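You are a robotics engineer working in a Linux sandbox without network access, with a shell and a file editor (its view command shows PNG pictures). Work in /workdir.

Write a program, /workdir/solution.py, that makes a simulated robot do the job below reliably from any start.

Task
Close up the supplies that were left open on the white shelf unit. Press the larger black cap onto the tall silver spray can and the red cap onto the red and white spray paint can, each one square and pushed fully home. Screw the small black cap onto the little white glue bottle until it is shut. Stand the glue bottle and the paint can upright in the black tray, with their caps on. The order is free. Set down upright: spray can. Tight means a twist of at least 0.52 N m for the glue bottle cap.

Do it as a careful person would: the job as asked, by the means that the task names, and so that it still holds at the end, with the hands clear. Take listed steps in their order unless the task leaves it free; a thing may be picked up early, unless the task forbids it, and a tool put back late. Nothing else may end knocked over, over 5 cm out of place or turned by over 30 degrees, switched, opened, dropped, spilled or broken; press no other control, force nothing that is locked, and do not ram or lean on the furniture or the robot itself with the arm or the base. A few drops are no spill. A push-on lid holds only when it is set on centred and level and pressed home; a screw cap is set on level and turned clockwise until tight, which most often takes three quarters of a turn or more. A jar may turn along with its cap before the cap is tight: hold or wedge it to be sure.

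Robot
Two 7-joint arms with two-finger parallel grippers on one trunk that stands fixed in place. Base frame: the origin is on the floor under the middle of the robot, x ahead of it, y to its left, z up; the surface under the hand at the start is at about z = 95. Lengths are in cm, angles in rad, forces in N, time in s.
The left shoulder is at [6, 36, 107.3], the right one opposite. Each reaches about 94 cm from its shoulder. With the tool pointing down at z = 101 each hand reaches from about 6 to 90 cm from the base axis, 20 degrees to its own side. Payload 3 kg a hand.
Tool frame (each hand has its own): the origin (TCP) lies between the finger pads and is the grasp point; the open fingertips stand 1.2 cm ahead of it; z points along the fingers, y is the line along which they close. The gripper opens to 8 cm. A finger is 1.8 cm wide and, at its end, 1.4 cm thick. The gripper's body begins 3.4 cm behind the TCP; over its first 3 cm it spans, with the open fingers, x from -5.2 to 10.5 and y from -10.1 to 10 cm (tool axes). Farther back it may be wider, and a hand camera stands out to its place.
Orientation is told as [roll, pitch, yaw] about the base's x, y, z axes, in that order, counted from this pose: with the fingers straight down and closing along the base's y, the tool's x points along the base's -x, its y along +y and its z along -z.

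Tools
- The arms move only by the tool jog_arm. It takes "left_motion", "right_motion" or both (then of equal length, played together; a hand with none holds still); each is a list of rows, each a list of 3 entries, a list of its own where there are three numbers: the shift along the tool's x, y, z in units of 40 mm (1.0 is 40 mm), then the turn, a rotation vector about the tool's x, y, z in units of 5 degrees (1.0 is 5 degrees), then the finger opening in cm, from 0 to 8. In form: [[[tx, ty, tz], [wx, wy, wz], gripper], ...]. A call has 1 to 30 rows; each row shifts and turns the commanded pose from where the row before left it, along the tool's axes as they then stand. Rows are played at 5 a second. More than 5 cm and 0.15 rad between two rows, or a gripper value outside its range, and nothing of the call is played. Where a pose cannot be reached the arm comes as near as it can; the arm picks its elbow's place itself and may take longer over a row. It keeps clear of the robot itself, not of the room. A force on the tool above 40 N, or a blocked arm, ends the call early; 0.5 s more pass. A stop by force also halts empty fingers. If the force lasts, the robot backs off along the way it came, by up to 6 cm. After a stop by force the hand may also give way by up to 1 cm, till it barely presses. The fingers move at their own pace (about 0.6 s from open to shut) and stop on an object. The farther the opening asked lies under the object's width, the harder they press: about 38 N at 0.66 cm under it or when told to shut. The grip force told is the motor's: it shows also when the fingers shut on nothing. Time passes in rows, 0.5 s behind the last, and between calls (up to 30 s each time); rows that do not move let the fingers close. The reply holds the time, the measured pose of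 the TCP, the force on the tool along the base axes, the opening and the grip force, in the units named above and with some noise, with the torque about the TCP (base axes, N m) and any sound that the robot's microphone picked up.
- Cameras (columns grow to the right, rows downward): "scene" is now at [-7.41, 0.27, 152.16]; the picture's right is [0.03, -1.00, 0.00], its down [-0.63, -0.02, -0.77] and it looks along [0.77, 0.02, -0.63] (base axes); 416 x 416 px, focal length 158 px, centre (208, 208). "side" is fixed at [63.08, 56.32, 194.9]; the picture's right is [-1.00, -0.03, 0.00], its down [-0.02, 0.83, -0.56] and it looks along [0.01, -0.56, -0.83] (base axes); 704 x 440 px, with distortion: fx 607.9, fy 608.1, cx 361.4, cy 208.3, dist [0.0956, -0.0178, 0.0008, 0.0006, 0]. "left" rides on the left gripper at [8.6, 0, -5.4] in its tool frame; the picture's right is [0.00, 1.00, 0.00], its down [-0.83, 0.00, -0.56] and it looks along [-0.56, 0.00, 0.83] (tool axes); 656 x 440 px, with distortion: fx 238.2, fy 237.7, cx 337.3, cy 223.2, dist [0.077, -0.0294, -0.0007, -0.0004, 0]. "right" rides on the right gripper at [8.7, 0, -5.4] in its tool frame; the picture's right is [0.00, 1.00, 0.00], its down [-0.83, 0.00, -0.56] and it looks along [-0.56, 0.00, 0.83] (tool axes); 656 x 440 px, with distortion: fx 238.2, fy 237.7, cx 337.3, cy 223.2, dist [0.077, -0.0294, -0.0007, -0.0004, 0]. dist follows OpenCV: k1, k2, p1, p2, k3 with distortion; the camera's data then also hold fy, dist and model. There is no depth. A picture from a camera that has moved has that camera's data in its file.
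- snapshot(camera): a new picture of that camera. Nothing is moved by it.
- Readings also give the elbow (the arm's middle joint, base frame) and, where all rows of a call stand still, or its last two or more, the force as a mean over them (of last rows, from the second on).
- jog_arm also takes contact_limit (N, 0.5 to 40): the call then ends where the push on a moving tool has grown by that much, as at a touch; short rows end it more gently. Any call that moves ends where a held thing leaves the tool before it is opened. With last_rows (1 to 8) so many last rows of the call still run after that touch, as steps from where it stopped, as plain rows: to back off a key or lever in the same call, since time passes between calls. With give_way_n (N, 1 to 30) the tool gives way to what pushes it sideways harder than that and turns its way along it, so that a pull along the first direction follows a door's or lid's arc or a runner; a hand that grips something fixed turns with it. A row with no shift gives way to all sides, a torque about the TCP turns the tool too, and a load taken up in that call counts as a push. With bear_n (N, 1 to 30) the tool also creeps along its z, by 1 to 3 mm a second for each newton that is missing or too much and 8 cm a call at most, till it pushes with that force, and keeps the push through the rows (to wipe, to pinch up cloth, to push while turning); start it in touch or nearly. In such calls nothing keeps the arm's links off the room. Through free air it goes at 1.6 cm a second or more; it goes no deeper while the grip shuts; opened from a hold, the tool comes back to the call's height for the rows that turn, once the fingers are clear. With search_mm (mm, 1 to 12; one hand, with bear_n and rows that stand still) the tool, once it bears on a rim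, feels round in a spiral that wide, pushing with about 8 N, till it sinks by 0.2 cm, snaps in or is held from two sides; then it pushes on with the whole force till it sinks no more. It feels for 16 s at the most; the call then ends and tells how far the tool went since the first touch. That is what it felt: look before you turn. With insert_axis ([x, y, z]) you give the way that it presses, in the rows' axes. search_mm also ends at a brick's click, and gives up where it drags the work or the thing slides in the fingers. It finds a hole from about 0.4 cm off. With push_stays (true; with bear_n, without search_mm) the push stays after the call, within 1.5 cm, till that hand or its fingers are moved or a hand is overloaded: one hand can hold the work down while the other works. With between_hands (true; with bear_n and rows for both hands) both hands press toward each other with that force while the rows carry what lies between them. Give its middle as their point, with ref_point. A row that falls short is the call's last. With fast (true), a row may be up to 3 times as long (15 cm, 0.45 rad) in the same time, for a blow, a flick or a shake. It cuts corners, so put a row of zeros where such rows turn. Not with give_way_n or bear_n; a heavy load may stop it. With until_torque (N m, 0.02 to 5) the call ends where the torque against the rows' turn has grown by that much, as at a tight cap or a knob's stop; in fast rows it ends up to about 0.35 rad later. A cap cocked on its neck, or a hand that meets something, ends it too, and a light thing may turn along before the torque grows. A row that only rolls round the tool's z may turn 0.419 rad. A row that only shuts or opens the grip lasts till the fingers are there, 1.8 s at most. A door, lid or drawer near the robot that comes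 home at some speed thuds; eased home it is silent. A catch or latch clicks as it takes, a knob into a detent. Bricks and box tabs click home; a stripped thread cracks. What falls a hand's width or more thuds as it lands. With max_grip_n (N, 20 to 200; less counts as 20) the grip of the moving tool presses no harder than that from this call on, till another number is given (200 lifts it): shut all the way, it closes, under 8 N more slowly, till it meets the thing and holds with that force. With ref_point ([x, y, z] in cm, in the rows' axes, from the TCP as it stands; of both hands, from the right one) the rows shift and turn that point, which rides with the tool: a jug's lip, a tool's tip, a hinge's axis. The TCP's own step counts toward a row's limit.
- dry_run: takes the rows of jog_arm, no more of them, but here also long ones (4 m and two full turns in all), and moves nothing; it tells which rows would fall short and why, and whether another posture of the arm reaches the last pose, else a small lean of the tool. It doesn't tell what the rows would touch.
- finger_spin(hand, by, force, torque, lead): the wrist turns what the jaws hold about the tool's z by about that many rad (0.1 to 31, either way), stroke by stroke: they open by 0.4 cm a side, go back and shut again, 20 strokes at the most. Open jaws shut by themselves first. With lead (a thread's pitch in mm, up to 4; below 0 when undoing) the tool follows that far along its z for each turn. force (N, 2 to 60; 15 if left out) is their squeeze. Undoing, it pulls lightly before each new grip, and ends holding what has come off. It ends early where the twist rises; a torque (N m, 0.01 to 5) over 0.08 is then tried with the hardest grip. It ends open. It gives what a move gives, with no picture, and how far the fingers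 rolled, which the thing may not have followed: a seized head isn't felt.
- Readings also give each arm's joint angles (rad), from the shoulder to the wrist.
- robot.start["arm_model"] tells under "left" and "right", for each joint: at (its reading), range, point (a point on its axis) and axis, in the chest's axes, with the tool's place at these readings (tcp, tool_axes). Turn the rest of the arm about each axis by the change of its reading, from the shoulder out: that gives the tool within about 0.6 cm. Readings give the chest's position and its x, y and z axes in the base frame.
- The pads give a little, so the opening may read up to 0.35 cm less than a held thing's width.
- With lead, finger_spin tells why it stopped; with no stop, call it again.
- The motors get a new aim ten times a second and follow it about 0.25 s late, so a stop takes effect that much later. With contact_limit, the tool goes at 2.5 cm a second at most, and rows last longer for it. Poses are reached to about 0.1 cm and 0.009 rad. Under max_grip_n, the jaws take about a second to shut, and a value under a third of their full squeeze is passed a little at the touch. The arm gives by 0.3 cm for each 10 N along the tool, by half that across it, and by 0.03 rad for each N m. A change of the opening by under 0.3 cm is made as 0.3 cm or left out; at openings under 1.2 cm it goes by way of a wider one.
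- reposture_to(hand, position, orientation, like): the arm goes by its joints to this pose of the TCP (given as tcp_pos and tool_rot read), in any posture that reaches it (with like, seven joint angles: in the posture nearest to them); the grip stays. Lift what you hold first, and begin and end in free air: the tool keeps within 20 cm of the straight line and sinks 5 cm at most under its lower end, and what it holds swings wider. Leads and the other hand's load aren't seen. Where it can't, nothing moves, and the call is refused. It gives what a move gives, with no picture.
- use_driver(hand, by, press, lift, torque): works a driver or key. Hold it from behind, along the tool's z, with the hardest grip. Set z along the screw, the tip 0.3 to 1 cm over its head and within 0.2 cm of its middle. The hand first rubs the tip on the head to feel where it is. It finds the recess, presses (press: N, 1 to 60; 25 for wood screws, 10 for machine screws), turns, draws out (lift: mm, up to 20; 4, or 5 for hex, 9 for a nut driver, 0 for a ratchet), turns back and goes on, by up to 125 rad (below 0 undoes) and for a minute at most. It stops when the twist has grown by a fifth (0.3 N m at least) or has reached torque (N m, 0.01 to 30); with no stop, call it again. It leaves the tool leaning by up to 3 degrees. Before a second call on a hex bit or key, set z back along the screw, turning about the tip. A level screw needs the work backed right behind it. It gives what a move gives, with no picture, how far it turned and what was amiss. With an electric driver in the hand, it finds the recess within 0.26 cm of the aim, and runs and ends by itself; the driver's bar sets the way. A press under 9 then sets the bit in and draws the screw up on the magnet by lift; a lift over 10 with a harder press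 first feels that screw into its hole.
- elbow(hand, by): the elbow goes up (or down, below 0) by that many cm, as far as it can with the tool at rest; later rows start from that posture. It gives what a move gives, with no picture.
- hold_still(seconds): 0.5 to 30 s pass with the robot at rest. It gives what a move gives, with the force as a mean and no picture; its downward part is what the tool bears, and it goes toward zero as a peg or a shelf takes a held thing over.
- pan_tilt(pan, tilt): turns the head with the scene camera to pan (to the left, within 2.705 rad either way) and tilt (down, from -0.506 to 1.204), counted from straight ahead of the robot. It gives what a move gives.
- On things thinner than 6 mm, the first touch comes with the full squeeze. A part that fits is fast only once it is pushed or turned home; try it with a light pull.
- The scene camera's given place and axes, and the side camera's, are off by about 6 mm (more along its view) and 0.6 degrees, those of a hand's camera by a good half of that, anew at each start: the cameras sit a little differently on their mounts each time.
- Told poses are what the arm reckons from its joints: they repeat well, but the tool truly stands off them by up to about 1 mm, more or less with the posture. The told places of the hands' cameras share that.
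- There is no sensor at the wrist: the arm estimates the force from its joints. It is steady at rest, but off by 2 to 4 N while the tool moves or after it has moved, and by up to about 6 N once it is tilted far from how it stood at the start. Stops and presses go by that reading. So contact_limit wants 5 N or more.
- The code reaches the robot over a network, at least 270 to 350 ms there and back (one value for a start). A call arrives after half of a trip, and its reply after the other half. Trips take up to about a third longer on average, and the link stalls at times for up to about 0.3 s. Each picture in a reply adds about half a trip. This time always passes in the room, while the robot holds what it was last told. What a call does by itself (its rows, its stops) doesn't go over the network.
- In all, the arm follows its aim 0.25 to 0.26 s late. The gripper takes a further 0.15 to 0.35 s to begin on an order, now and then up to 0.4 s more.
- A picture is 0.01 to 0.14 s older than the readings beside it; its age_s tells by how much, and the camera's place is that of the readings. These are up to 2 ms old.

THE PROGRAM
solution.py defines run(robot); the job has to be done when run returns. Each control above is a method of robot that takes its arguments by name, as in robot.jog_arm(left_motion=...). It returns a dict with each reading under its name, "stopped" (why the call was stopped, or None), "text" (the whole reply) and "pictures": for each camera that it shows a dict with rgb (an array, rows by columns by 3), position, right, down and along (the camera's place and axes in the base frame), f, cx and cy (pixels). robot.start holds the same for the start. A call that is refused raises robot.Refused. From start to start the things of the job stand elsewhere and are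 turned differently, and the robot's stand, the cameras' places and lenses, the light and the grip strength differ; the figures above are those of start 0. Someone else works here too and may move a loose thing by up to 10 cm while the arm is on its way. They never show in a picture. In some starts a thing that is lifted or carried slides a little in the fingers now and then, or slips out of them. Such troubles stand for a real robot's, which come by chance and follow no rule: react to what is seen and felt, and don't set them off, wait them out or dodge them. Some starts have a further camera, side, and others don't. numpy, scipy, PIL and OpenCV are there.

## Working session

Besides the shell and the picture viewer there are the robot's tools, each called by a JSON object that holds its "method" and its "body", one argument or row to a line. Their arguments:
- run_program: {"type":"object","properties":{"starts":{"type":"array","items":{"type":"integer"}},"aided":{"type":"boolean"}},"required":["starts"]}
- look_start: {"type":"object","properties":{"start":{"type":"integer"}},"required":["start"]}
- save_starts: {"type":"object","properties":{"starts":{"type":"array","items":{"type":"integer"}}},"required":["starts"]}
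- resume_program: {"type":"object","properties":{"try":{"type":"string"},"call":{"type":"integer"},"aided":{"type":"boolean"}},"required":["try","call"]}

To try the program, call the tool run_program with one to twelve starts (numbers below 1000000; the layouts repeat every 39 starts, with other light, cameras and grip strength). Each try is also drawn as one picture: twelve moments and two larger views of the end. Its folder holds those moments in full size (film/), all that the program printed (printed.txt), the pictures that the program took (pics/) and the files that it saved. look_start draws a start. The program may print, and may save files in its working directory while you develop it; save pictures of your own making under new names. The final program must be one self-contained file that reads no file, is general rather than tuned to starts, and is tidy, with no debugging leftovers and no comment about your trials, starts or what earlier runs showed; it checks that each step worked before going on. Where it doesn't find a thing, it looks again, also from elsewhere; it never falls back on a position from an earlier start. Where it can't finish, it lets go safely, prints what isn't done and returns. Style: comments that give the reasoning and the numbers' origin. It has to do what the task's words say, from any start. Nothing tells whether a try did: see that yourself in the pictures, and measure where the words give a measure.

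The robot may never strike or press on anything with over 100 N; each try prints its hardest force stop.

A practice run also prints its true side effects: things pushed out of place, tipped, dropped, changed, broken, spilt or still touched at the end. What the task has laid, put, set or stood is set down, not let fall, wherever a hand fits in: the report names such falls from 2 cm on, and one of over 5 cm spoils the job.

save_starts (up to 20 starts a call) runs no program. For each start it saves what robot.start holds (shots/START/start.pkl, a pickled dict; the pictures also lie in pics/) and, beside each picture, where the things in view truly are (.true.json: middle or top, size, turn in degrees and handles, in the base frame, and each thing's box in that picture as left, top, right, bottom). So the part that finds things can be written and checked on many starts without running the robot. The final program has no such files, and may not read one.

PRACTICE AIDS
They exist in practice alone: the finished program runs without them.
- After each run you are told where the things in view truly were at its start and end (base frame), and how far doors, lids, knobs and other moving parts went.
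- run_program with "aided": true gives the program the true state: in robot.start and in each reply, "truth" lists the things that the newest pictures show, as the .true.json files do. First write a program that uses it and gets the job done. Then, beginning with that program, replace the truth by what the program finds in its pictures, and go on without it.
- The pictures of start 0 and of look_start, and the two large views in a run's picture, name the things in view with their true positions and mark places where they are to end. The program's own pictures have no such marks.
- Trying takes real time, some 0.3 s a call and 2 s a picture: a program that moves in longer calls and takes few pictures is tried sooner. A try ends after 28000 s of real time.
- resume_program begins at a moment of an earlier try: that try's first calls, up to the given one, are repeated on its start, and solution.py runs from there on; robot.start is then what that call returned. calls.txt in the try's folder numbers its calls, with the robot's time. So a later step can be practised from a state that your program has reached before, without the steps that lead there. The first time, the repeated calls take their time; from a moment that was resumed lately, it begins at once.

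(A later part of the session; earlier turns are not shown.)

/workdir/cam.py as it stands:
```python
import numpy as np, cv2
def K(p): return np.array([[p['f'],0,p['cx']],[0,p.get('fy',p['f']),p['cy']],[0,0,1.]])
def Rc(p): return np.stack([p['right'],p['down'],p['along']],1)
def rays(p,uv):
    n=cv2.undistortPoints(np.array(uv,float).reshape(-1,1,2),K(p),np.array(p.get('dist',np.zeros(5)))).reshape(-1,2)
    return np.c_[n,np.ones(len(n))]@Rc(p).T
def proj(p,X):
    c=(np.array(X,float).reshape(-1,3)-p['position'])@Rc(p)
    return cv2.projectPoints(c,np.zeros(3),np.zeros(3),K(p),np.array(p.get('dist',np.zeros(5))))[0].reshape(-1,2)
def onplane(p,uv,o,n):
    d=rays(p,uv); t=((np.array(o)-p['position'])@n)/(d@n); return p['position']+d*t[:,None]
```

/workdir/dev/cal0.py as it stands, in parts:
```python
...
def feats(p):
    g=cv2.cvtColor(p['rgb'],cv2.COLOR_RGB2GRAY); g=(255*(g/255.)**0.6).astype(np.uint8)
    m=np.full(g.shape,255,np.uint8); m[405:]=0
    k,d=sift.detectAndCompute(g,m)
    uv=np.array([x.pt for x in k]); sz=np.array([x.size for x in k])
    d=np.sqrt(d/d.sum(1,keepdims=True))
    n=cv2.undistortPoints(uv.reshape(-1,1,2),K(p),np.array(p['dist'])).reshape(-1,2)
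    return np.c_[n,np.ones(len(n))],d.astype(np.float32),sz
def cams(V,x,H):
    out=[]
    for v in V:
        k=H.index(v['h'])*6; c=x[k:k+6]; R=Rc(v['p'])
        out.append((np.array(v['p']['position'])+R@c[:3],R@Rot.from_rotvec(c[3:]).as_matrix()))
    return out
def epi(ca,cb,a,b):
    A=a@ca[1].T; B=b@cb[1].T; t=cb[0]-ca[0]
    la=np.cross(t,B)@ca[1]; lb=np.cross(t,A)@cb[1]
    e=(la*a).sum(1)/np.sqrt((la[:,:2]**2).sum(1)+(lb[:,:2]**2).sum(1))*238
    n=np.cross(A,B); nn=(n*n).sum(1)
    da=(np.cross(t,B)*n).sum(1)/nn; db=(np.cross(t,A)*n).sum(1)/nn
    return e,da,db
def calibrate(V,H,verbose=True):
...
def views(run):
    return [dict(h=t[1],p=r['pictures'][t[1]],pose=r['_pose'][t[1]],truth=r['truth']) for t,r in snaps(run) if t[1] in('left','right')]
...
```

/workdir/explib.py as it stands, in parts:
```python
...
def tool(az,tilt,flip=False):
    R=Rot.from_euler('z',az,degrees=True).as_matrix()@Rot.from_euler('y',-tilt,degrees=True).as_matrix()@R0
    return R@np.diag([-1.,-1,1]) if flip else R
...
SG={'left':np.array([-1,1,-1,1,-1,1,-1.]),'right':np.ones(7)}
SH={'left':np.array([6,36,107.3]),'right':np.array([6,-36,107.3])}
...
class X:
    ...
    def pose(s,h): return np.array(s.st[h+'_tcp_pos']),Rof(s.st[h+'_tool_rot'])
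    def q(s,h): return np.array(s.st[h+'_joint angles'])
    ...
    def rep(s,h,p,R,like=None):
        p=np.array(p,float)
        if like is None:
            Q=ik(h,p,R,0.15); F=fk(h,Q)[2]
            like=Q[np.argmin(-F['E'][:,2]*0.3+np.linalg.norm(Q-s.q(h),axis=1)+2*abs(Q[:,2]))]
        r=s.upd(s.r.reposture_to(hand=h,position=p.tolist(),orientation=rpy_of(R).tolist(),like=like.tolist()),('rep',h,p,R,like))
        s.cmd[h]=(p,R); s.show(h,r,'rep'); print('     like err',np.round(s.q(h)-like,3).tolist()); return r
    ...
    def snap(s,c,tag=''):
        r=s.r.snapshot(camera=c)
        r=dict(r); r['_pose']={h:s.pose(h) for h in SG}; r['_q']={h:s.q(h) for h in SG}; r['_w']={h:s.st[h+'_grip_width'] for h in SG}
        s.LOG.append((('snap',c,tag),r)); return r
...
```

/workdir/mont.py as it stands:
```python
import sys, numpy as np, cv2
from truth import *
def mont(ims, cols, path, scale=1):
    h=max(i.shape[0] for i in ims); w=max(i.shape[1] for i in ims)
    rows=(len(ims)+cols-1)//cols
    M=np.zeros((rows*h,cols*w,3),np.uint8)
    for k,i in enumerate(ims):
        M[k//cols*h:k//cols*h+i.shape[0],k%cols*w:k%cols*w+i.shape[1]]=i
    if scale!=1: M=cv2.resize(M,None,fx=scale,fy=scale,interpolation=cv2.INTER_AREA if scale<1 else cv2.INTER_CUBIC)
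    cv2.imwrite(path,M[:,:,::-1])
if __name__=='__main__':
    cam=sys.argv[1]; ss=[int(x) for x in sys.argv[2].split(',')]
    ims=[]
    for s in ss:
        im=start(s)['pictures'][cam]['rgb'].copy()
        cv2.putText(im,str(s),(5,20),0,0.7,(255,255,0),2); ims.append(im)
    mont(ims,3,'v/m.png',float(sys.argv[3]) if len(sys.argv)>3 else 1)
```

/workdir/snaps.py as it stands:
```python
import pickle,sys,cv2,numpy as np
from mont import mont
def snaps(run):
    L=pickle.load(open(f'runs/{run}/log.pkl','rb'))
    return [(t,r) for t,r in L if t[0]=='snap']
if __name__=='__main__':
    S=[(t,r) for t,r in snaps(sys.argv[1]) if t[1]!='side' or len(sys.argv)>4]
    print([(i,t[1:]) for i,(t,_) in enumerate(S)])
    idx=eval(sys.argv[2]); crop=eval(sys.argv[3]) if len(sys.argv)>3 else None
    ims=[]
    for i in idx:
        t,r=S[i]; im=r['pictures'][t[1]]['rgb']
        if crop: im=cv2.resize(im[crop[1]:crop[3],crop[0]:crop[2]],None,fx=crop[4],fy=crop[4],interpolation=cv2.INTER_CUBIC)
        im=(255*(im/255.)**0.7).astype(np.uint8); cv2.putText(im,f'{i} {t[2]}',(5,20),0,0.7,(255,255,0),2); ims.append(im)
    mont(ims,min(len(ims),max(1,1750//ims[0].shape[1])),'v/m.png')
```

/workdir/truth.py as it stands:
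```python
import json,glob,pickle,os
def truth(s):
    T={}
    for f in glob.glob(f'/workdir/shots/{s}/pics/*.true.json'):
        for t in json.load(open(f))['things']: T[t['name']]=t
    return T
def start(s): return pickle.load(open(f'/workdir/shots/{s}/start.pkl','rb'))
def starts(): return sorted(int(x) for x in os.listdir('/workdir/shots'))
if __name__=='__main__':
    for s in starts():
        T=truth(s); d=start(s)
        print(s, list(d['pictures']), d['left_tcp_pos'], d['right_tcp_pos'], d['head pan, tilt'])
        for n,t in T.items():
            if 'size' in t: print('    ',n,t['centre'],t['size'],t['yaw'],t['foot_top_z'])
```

View /workdir/v/m.png

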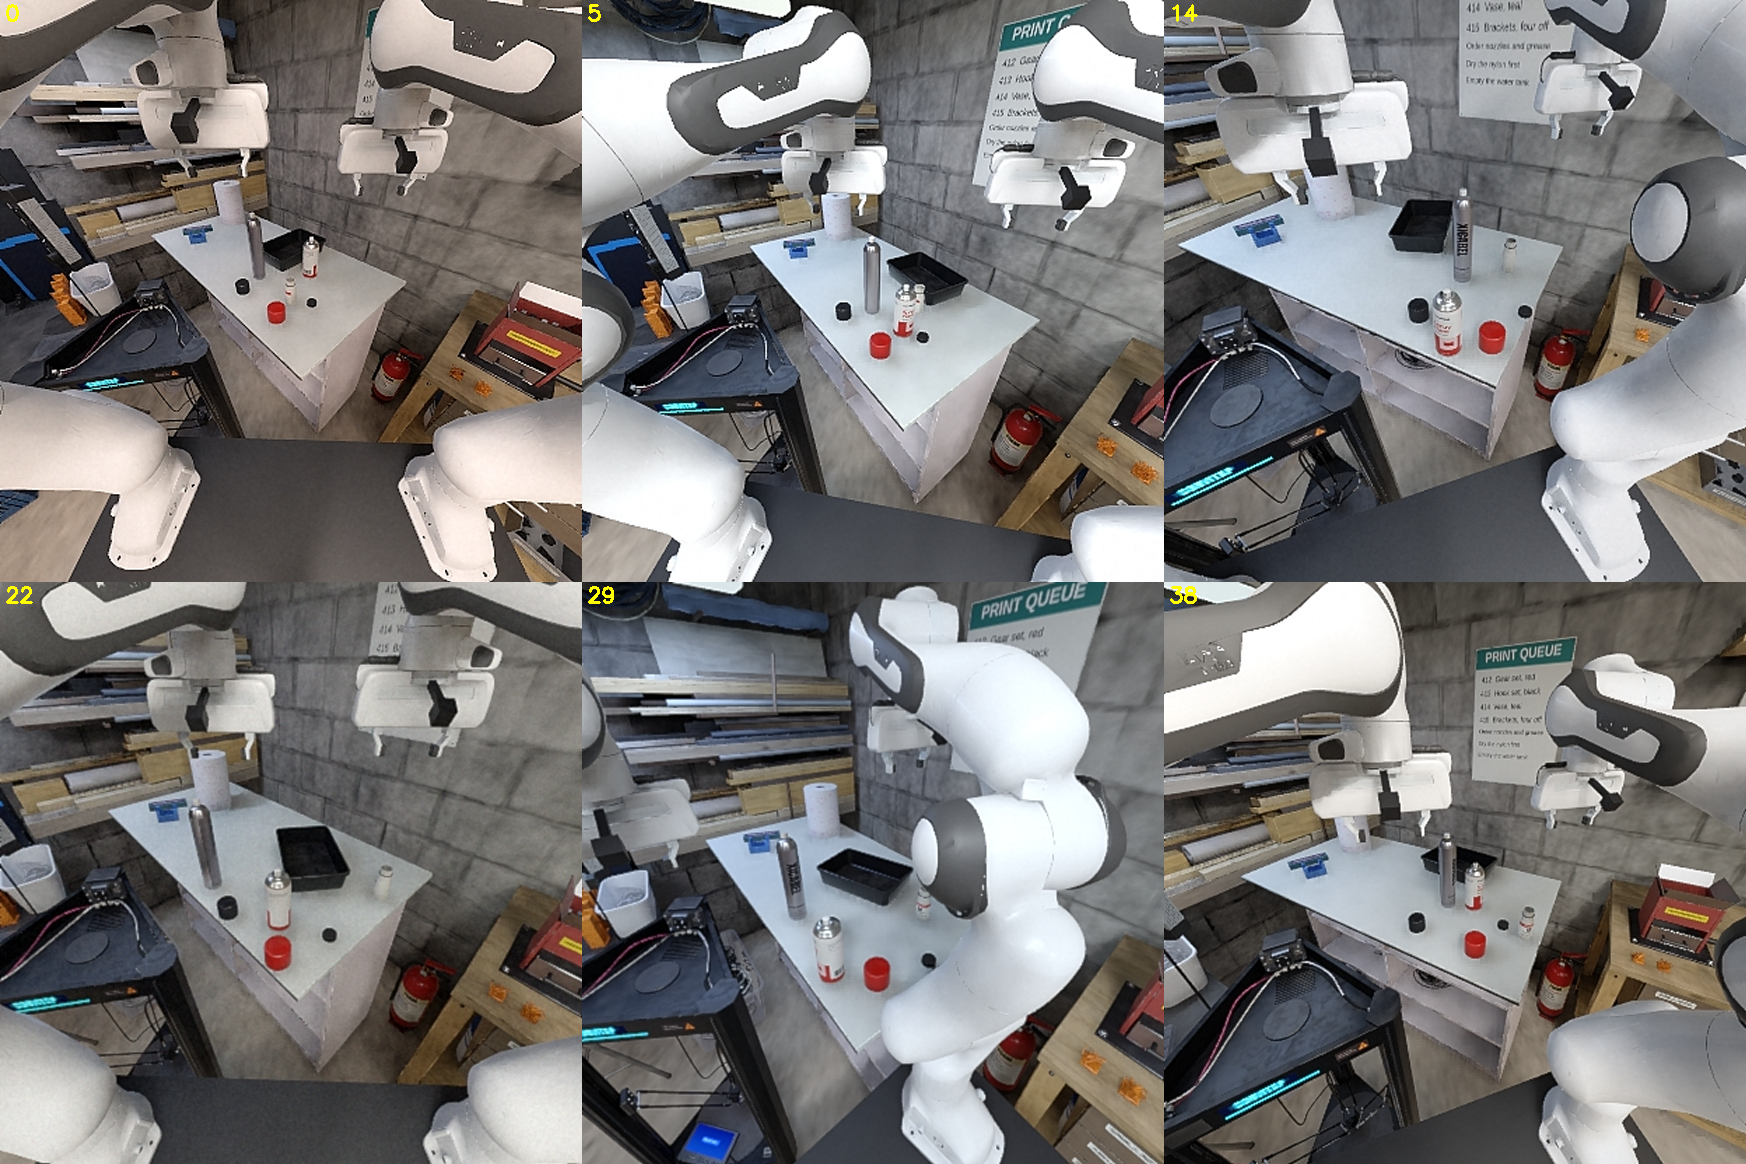

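View /workdir/runs/010_start0/film.png

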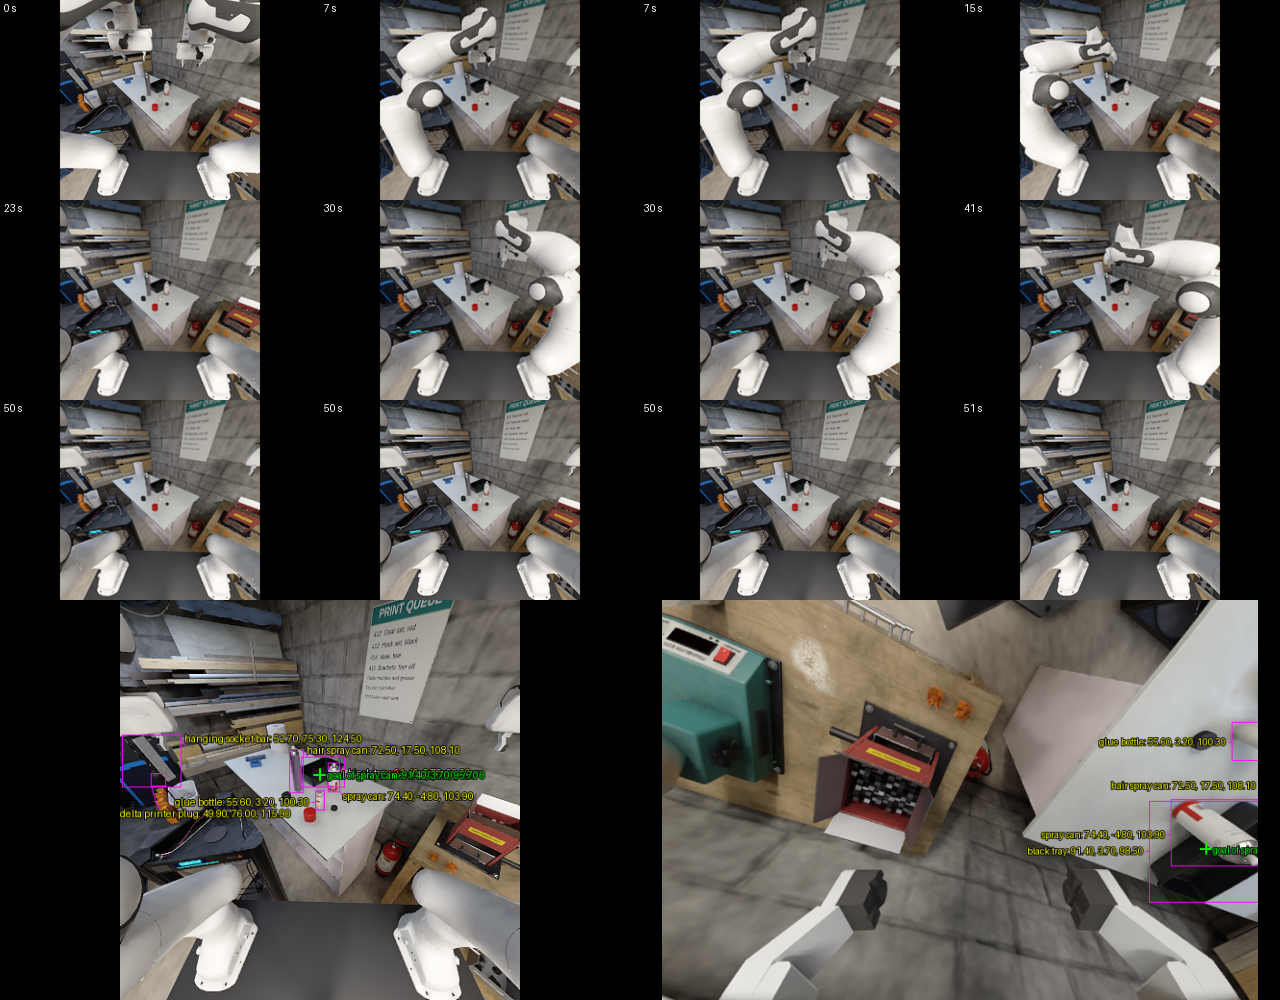

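```bash
cd /workdir && cat > dev/cloud.py <<'E'
from cal0 import *
import json
ims=[]
for s in (0,14,29):
    V=views(f'010_start{s}'); H=['left','right']; x=calibrate(V,H,False)
    F=[feats(v['p']) for v in V]; C=cams(V,x,H); X=[]
    for i in range(len(V)):
        for j in range(i):
            if np.linalg.norm(C[i][0]-C[j][0])<8: continue
            S=F[i][1]@F[j][1].T; b=S.argmax(1); ss=np.sort(S,1)[:,-2:]; d=np.sqrt(np.maximum(2-2*ss,0))
            ok=(d[:,1]<0.8*d[:,0])&(S.argmax(0)[b]==np.arange(len(b)))
            a_,b_=F[i][0][ok],F[j][0][b[ok]]
            e,da,db=epi(C[i],C[j],a_,b_); g=(abs(e)<0.8)&(da>8)&(db>8)
            X.append(C[i][0]+(a_[g]@C[i][1].T)*da[g,None])
    X=np.concatenate(X); X=X[X[:,2]>70]
    im=np.full((800,580,3),255,np.uint8)
    P=lambda x,y:(int(290-y*2.9),int(700-x*4.0*2.9/4))
    for p in X[np.argsort(X[:,2])]:
        c=(180,180,180) if p[2]<92 else (0,160,0) if p[2]<99 else (0,0,255) if p[2]<105 else (255,160,0) if p[2]<112 else (255,0,0)
        cv2.circle(im,P(*p[:2]),2,c,-1)
    for y in (36,-36): cv2.circle(im,P(6,y),8,(0,0,0),2)
    for a in range(0,200,50): cv2.line(im,P(a,-100),P(a,100),(220,220,220)); cv2.line(im,P(0,a-100),P(200,a-100),(220,220,220))
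    ims.append(im[200:])
    m=(X[:,0]<70)&(X[:,1]>25-(s==29)*30)&(X[:,1]<60); print(s,np.percentile(X[m,2],[50,75,90,95,99]).round(1))
from mont import mont
mont(ims,3,'v/m.png')
E
cd dev && python3 -c "
import os,sys; sys.path.insert(0,'.'); os.chdir('/workdir'); sys.path.insert(0,'/workdir/dev'); exec(open('dev/cloud.py').read())"
```

```text
0 [ 96.4  98.1  99.   99.4 100. ]
14 [96.9 98.7 99.1 99.2 99.6]
29 [92.6 95.1 97.8 98.  99.6]
```

View /workdir/v/m.png

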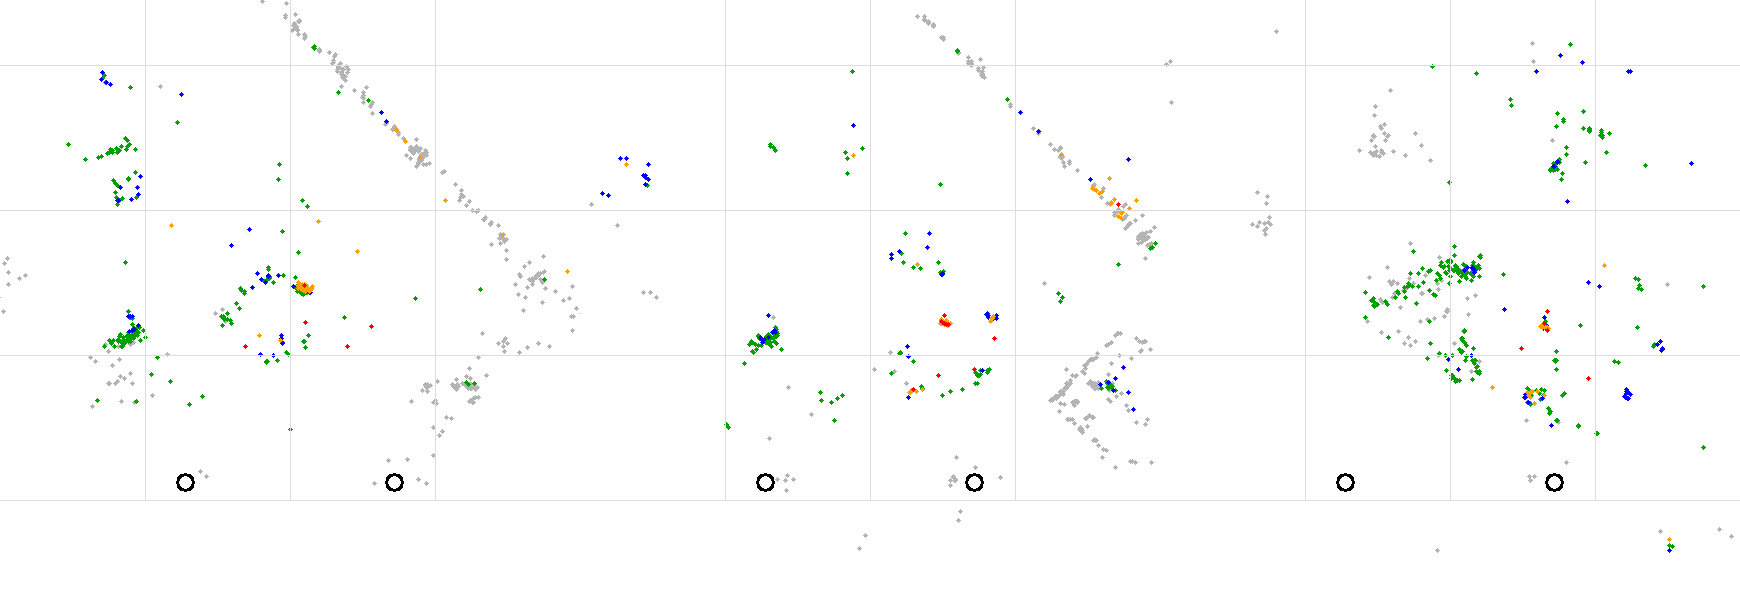

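```bash
cd /workdir && cat > dev/rect.py <<'E'
import sys; sys.path.insert(0,'/workdir')
from mont import *
from cam import *
def rect(p,z=95,res=0.5):
    xs=np.arange(170,10,-res); ys=np.arange(90,-90,-res)
    X,Y=np.meshgrid(xs,ys,indexing='ij'); P=np.stack([X,Y,X*0+z],-1).reshape(-1,3)
    c=(P-p['position'])@Rc(p); n=c[:,:2]/np.maximum(c[:,2:],1e-3); r2=(n*n).sum(1,keepdims=True)
    d=p.get('dist',np.zeros(5)); n=n*(1+d[0]*r2+d[1]*r2*r2); n[r2[:,0]>2.9]=-99
    uv=(n*p['f']+[p['cx'],p['cy']]).reshape(X.shape+(2,)).astype(np.float32)
    return cv2.remap(p['rgb'],uv,None,cv2.INTER_LINEAR)
ims=[]
for s in eval(sys.argv[1]):
    d=start(s)
    for c in ('left','right','scene'): ims.append(rect(d['pictures'][c]))
mont(ims,6,'v/m.png',0.8)
E
python3 dev/rect.py "(0,7,14,19,23,27,29,38)"
```

```text
(no output)
```

View /workdir/v/m.png

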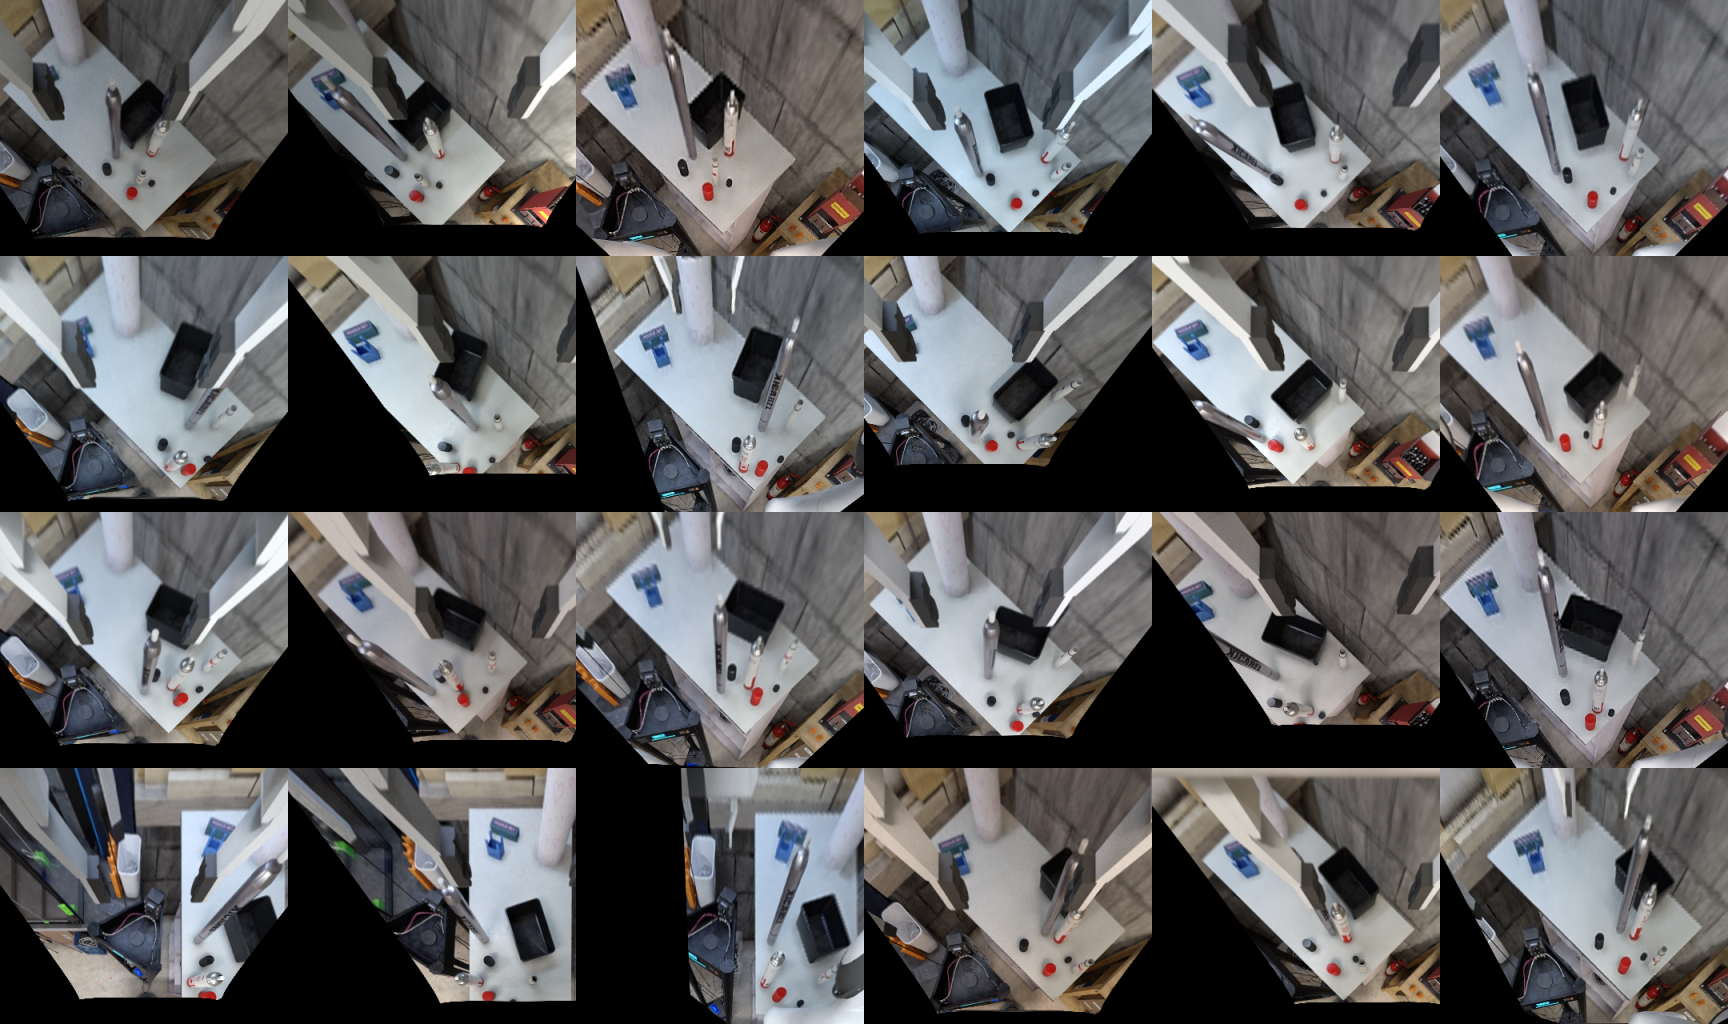

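```bash
cd /workdir
mkdir -p src && cat > dev/tab0.py <<'E'
import sys; sys.path.insert(0,'/workdir')
from mont import *
from cam import *
from snaps import snaps
import time
def rect(p,res=1.0):
    xs=np.arange(-30,210,res); ys=np.arange(-130,110,res)
    Y,X=np.meshgrid(ys,xs); P=np.stack([X,Y,X*0+95],-1).reshape(-1,3)
    c=(P-p['position'])@Rc(p); n=c[:,:2]/np.maximum(c[:,2:],1e-3); r2=(n*n).sum(1,keepdims=True)
    d=p.get('dist',np.zeros(5)); n=n*(1+d[0]*r2+d[1]*r2*r2); n[r2[:,0]>2.9]=-99
    uv=(n*p['f']+[p['cx'],p['cy']]).reshape(X.shape+(2,)).astype(np.float32)
    g=np.log(cv2.GaussianBlur(p['rgb'].min(2).astype(np.float32),(0,0),1)+10)
    return cv2.remap(g,uv,None,cv2.INTER_LINEAR,borderValue=np.nan)
def find(ps,sizes):
    G=[]
    for p in ps:
        g=rect(p); a,b=np.gradient(g); G.append(np.nan_to_num(np.stack([a,b],-1)))
    best=(-1e9,)
    for th in np.radians(np.arange(-45,135,1.)):
        u=np.array([np.cos(th),np.sin(th)]); v=np.array([-u[1],u[0]])
        A=sum((g@u)**3/(np.linalg.norm(g,axis=2)**2+0.003)**1.5 for g in G); B=sum((g@v)**3/(np.linalg.norm(g,axis=2)**2+0.003)**1.5 for g in G)
        i=np.arange(-120,120.); I,J=np.meshgrid(i,i,indexing='ij'); M=(120+I[...,None]*u+J[...,None]*v).astype(np.float32)[...,::-1].copy()
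        A=cv2.remap(A.astype(np.float32),M,None,1); B=cv2.remap(B.astype(np.float32),M,None,1)
        A=A.cumsum(1); B=B.cumsum(0)
        for L,W in sizes:
            a=A[:,W:]-A[:,:-W]; b=B[L:]-B[:-L]
            S=a[:-L]-a[L:]+b[:,:-W]-b[:,W:]
            k=np.unravel_index(S.argmax(),S.shape)
            if S[k]>best[0]: best=(S[k],np.degrees(th),L,W,np.array([90,-10])+(k[0]+L/2-120)*u+(k[1]+W/2-120)*v)
    return best
if __name__=='__main__':
  for s in (0,1,14,29):
    ps=[r['pictures'][t[1]] for t,r in snaps(f'010_start{s}') if t[1] in('left','right')]
    t=time.time(); print(s,find(ps,[(L,W) for L in range(116,128) for W in range(58,68)]),time.time()-t)
E
python3 dev/tab0.py
```

```text
0 (np.float32(1939.7769), np.float64(45.0), 127, 64, array([91.76776695, 21.46625176])) 13.586196184158325
1 (np.float32(1957.9553), np.float64(45.0), 127, 64, array([91.76776695, 21.46625176])) 13.039729595184326
14 (np.float32(1768.8706), np.float64(45.0), 127, 64, array([91.76776695,  0.25304833])) 12.634531259536743
29 (np.float32(2253.4072), np.float64(0.0), 127, 64, array([ 80.5, -55. ])) 12.137860298156738
```

```bash
cd /workdir && cat > dev/tab1.py <<'E'
from tab0 import *
ps=[r['pictures'][t[1]] for t,r in snaps(f'010_start29') if t[1] in('left','right')]
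print(find(ps,[(L,W) for L in range(124,136) for W in range(63,66)]))
for s in range(39):
    t=time.time(); b=find([p for c,p in start(s)['pictures'].items() if c!='side'],[(128,64)]); print(s,np.round(b[0]),b[1],b[4].round(1),round(time.time()-t,1))
E
PYTHONPATH=dev python3 dev/tab1.py
```

```text
Traceback (most recent call last):
  File "/workdir/dev/tab1.py", line 1, in <module>
    from tab0 import *
  File "/workdir/dev/tab0.py", line 2, in <module>
    from mont import *
  File "/workdir/mont.py", line 1, in <module>
    import sys, numpy as np, cv2
ModuleNotFoundError: No module named 'cv2'
```

```bash
cd /workdir && echo $PYTHONPATH; python3 dev/tab1.py
```

```text
(np.float32(2253.4072), np.float64(0.0), 127, 64, array([ 80.5, -55. ]))
0 655.0 45.0 [92.1 21.8] 4.1
1 654.0 46.0 [91.6 21.9] 4.0
2 634.0 45.0 [99.2 21.8] 4.0
3 639.0 45.0 [92.1 21.8] 4.0
4 526.0 44.0 [92.7 20.4] 4.1
5 578.0 45.0 [92.1 21.8] 3.9
6 508.0 45.0 [99.2 21.8] 4.1
7 580.0 45.0 [92.1 21.8] 4.0
8 708.0 45.0 [92.1 21.8] 3.9
9 627.0 45.0 [98.5 22.5] 4.0
10 641.0 45.0 [92.1 20.4] 3.8
11 556.0 45.0 [92.1 21.8] 3.8
12 500.0 45.0 [92.8 22.5] 3.9
13 663.0 45.0 [92.1 21.8] 3.9
14 410.0 45.0 [92.1  0.6] 3.9
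15 583.0 45.0 [92.1 21.8] 4.0
16 641.0 45.0 [95.7 18.3] 4.0
17 768.0 45.0 [92.1 21.8] 4.0
18 474.0 45.0 [92.8 -7.2] 3.9
19 624.0 45.0 [95.7 25.4] 3.9
20 629.0 45.0 [92.1 21.8] 4.0
21 740.0 45.0 [92.1 21.8] 4.1
22 543.0 45.0 [92.1 21.8] 4.1
23 501.0 45.0 [99.2  7.7] 4.0
24 682.0 45.0 [92.8 21.1] 4.1
25 674.0 45.0 [92.1 21.8] 4.1
26 523.0 45.0 [99.2  7.7] 4.0
27 481.0 45.0 [92.8 21.1] 3.9
28 453.0 45.0 [95.7 18.3] 4.0
29 525.0 0.0 [ 80. -55.] 3.6
30 555.0 45.0 [92.1 21.8] 4.0
31 586.0 45.0 [92.1 21.8] 3.8
32 633.0 45.0 [92.1 21.8] 4.0
33 520.0 46.0 [93.  21.9] 3.9
34 666.0 45.0 [92.1 21.8] 3.9
35 633.0 45.0 [92.1 21.8] 3.8
36 673.0 45.0 [95.7 18.3] 3.8
37 514.0 46.0 [95.9 17.7] 3.9
38 675.0 45.0 [92.1 -6.5] 3.6
```

```bash
cd /workdir && python3 - <<'E'
from truth import *
for s in range(39):
    T=truth(s)
    print(s,' | '.join(f"{n[:9]}{'C' if 'cap' in n else ''} {T[n]['centre'][0]:.0f},{T[n]['centre'][1]:.0f}" if n in T else '--' for n in ('hair spray can','hair spray cap','spray can','lid','glue bottle','glue bottle cap','black tray')),T['black tray']['yaw'] if 'black tray' in T else '')
from snaps import snaps
for t,r in snaps('010_start0'): print(t,[x['name'] for x in r['truth']])
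E
```

```text
0 hair spra 72,18 | -- | spray can 74,-5 | -- | glue bott 56,3 | -- | black tra 91,4 45.0
1 hair spra 69,21 | -- | spray can 66,-8 | -- | glue bott 72,-32 | -- | black tra 86,0 -154.0
2 hair spra 84,12 | -- | spray can 74,-0 | -- | glue bott 65,-22 | -- | black tra 97,-15 -43.0
3 hair spra 52,10 | -- | spray can 36,-4 | lid 44,4 | glue bott 70,-34 | glue bottC 51,-8 | black tra 79,3 -32.0
4 hair spra 52,20 | -- | spray can 40,8 | -- | glue bott 80,-28 | -- | black tra 82,-1 -48.0
5 hair spra 67,13 | hair spraC 62,22 | spray can 57,1 | lid 47,8 | glue bott 68,-3 | -- | black tra 88,-6 128.0
6 hair spra 61,6 | hair spraC 58,16 | spray can 75,-15 | lid 44,2 | glue bott 72,-25 | -- | black tra 90,1 54.0
7 hair spra 62,18 | hair spraC 57,11 | spray can 71,-24 | lid 42,-4 | glue bott 60,-28 | -- | black tra 90,0 -74.0
8 hair spra 73,22 | -- | spray can 47,5 | -- | glue bott 58,-10 | glue bottC 43,-10 | black tra 83,-4 93.0
9 hair spra 71,30 | hair spraC 58,17 | spray can 68,19 | lid 43,2 | glue bott 72,-13 | glue bottC 50,-11 | black tra 88,2 -144.0
10 hair spra 59,22 | hair spraC 51,17 | spray can 58,-10 | lid 36,2 | glue bott 60,-29 | -- | black tra 80,6 126.0
11 hair spra 76,20 | hair spraC 65,26 | spray can 56,-12 | lid 50,11 | glue bott 75,4 | -- | black tra 91,-8 133.0
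12 hair spra 66,30 | hair spraC 60,20 | spray can 66,12 | lid 45,5 | glue bott 76,-26 | glue bottC 52,-8 | black tra 91,-4 151.0
13 hair spra 75,25 | hair spraC 61,22 | spray can 68,15 | lid 47,7 | glue bott 80,-6 | glue bottC 54,-6 | black tra 90,3 45.0
14 hair spra 63,-27 | hair spraC 50,-10 | spray can 38,-15 | -- | glue bott 63,-42 | glue bottC 43,-38 | black tra 94,-22 -113.0
15 hair spra 56,26 | -- | spray can 71,-18 | -- | glue bott 78,-27 | glue bottC 50,-17 | black tra 92,2 -159.0
16 hair spra 60,17 | -- | spray can 67,-4 | lid 46,-8 | glue bott 56,-28 | glue bottC 53,-20 | black tra 80,-17 126.0
17 hair spra 64,23 | hair spraC 57,17 | spray can 49,12 | -- | glue bott 70,-10 | -- | black tra 81,8 -43.0
18 hair spra 73,-14 | -- | spray can 76,-42 | -- | glue bott 64,-24 | glue bottC 54,-34 | black tra 93,-25 131.0
19 hair spra 56,22 | hair spraC 66,26 | spray can 52,-8 | lid 51,12 | glue bott 81,-28 | -- | black tra 81,-5 -135.0
20 hair spra 82,14 | -- | spray can 74,7 | lid 44,-6 | glue bott 72,-6 | -- | black tra 87,-13 -49.0
21 hair spra 66,23 | -- | spray can 48,14 | lid 43,4 | glue bott 47,-17 | -- | black tra 86,4 66.0
22 hair spra 62,26 | hair spraC 49,19 | spray can 46,4 | lid 34,4 | glue bott 57,-25 | -- | black tra 73,-4 99.0
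23 hair spra 58,1 | -- | spray can 62,-16 | lid 52,-21 | glue bott 72,-37 | glue bottC 59,-33 | black tra 97,-17 153.0
24 hair spra 69,27 | -- | spray can 58,14 | -- | glue bott 47,-9 | -- | black tra 88,7 20.0
25 hair spra 80,30 | -- | spray can 56,23 | -- | glue bott 55,-19 | -- | black tra 87,-6 125.0
26 hair spra 73,3 | -- | spray can 50,-7 | lid 48,-17 | glue bott 70,-25 | glue bottC 56,-30 | black tra 98,-17 68.0
27 hair spra 68,13 | hair spraC 51,11 | spray can 46,-8 | -- | glue bott 74,-29 | glue bottC 43,-16 | black tra 87,-3 -22.0
28 hair spra 70,13 | -- | spray can 58,-8 | -- | glue bott 81,-31 | -- | black tra 95,-9 79.0
29 hair spra 62,-33 | -- | spray can 36,-29 | -- | glue bott 36,-62 | -- | black tra 63,-60 -72.0
30 hair spra 67,16 | hair spraC 50,18 | spray can 53,-0 | -- | glue bott 49,-20 | -- | black tra 89,1 162.0
31 hair spra 61,26 | hair spraC 51,11 | spray can 53,-17 | lid 36,-4 | glue bott 67,-27 | glue bottC 43,-16 | black tra 81,-16 -145.0
32 hair spra 65,25 | -- | spray can 61,10 | -- | glue bott 66,-30 | -- | black tra 80,-12 142.0
33 hair spra 68,20 | -- | spray can 63,3 | lid 42,-4 | glue bott 67,-35 | glue bottC 49,-16 | black tra 81,-17 -115.0
34 hair spra 75,8 | hair spraC 57,11 | spray can 40,8 | lid 42,-4 | glue bott 74,-34 | glue bottC 49,-17 | black tra 92,-6 -69.0
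35 hair spra 70,16 | -- | spray can 53,3 | -- | glue bott 64,-28 | -- | black tra 91,-1 -22.0
36 hair spra 74,11 | hair spraC 64,17 | spray can 64,-5 | lid 49,2 | glue bott 74,-20 | -- | black tra 92,-14 -134.0
37 hair spra 68,24 | -- | spray can 75,2 | -- | glue bott 74,-25 | -- | black tra 93,-13 -69.0
38 hair spra 68,-23 | -- | spray can 64,-32 | lid 44,-24 | glue bott 45,-42 | glue bottC 51,-37 | black tra 91,-34 -51.0
('snap', 'left', 'start') ['hair spray can', 'spray can', 'glue bottle', 'black tray', 'hair spray button']
('snap', 'right', 'start') ['hair spray can', 'spray can', 'glue bottle', 'black tray', 'hair spray button']
('snap', 'scene', 'start') ['hair spray can', 'spray can', 'glue bottle', 'black tray', 'hair spray button']
('snap', 'left', 'survey') ['hair spray can', 'spray can', 'glue bottle', 'black tray', 'hair spray button', 'lid', 'hair spray cap', 'glue bottle cap']
('snap', 'left', 'survey') ['hair spray can', 'spray can', 'glue bottle', 'black tray', 'hair spray button', 'lid', 'glue bottle cap', 'hair spray cap']
('snap', 'left', 'survey') ['hair spray can', 'spray can', 'glue bottle', 'black tray', 'hair spray button', 'hair spray cap', 'lid']
('snap', 'left', 'survey') ['hair spray can', 'spray can', 'glue bottle', 'black tray', 'hair spray button', 'hair spray cap', 'lid']
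('snap', 'left', 'survey') ['hair spray can', 'spray can', 'glue bottle', 'black tray', 'hair spray button', 'lid', 'glue bottle cap', 'hair spray cap']
('snap', 'right', 'survey') ['hair spray can', 'spray can', 'glue bottle', 'black tray', 'hanging socket bar', 'glue bottle cap', 'hair spray button', 'delta printer plug', 'lid']
('snap', 'right', 'survey') ['hair spray can', 'spray can', 'glue bottle', 'black tray', 'hair spray button', 'hanging socket bar', 'delta printer plug', 'glue bottle cap']
('snap', 'right', 'survey') ['hair spray can', 'spray can', 'glue bottle', 'black tray', 'hair spray button', 'lid', 'hanging socket bar', 'delta printer plug', 'glue bottle cap', 'hair spray cap']
('snap', 'right', 'survey') ['hair spray can', 'spray can', 'glue bottle', 'black tray', 'hair spray button', 'hanging socket bar', 'lid', 'hair spray cap', 'delta printer plug', 'glue bottle cap']
('snap', 'right', 'survey') ['hair spray can', 'spray can', 'glue bottle', 'black tray', 'hanging socket bar', 'hair spray button', 'delta printer plug', 'glue bottle cap']
('snap', 'scene', 'survey') ['hair spray can', 'spray can', 'glue bottle', 'black tray', 'hanging socket bar', 'delta printer plug']
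('snap', 'side', 'survey') ['hair spray can', 'spray can', 'glue bottle', 'black tray', 'hanging socket bar', 'delta printer plug']
```

```bash
cd /workdir && df -h /workdir | tail -1 && cat > dev/tab2.py <<'E'
from tab0 import *
import json
T={}
for s in range(39):
    b=find([p for c,p in start(s)['pictures'].items() if c!='side'],[(127,64)]); T[s]=[float(b[4][0]),float(b[4][1]),float(b[1])]
json.dump(T,open('/workdir/dev/tables.json','w'))
E
python3 dev/tab2.py && cat > e.py <<'E'
def exp(x):
    import json
    x.show=lambda *a:None
    import builtins; builtins.print=lambda *a,**k:None
    s=int(os.getcwd().split('start')[-1].split('_')[0])%39
    tx,ty,th=json.load(open('/workdir/dev/tables.json'))[str(s)]
    C=np.array([tx,ty])-32*np.array([np.cos(np.radians(th)),np.sin(np.radians(th))])
    for c in ('left','right','scene'):
        r=dict(x.r.start); r['_pose']={h:x.pose(h) for h in SG}; r['_q']={h:x.q(h) for h in SG}
        x.LOG.append((('snap',c,'start'),r))
    x.rep('right',[30,-48,138],tool(-20,0))
    for h,s in (('left',1),('right',-1)):
        d=C-SH[h][:2]; phi=np.degrees(np.arctan2(d[1],d[0])); u=d/np.linalg.norm(d); v=np.array([-u[1],u[0]]); D=np.linalg.norm(d)
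        rho=np.clip(D-12,45,60)
        for a,b,z,az,tl,fl in ((-4,-12,135,50,0,0),(-4,12,135,-50,0,0),(8,8,134,0,35,1),(-10,-8,136,0,35,1)):
            x.rep(h,list(SH[h][:2]+u*(rho+a)+v*b)+[z],tool(phi+az,tl,fl)); x.snap(h,'survey')
        x.rep(h,[30,48*s,138],tool(20*s,0))
    x.snap('scene','survey')
E
cat explib.py e.py > solution.py
```

```text
/dev/vda        252G  2.0G   80G   3% /
```

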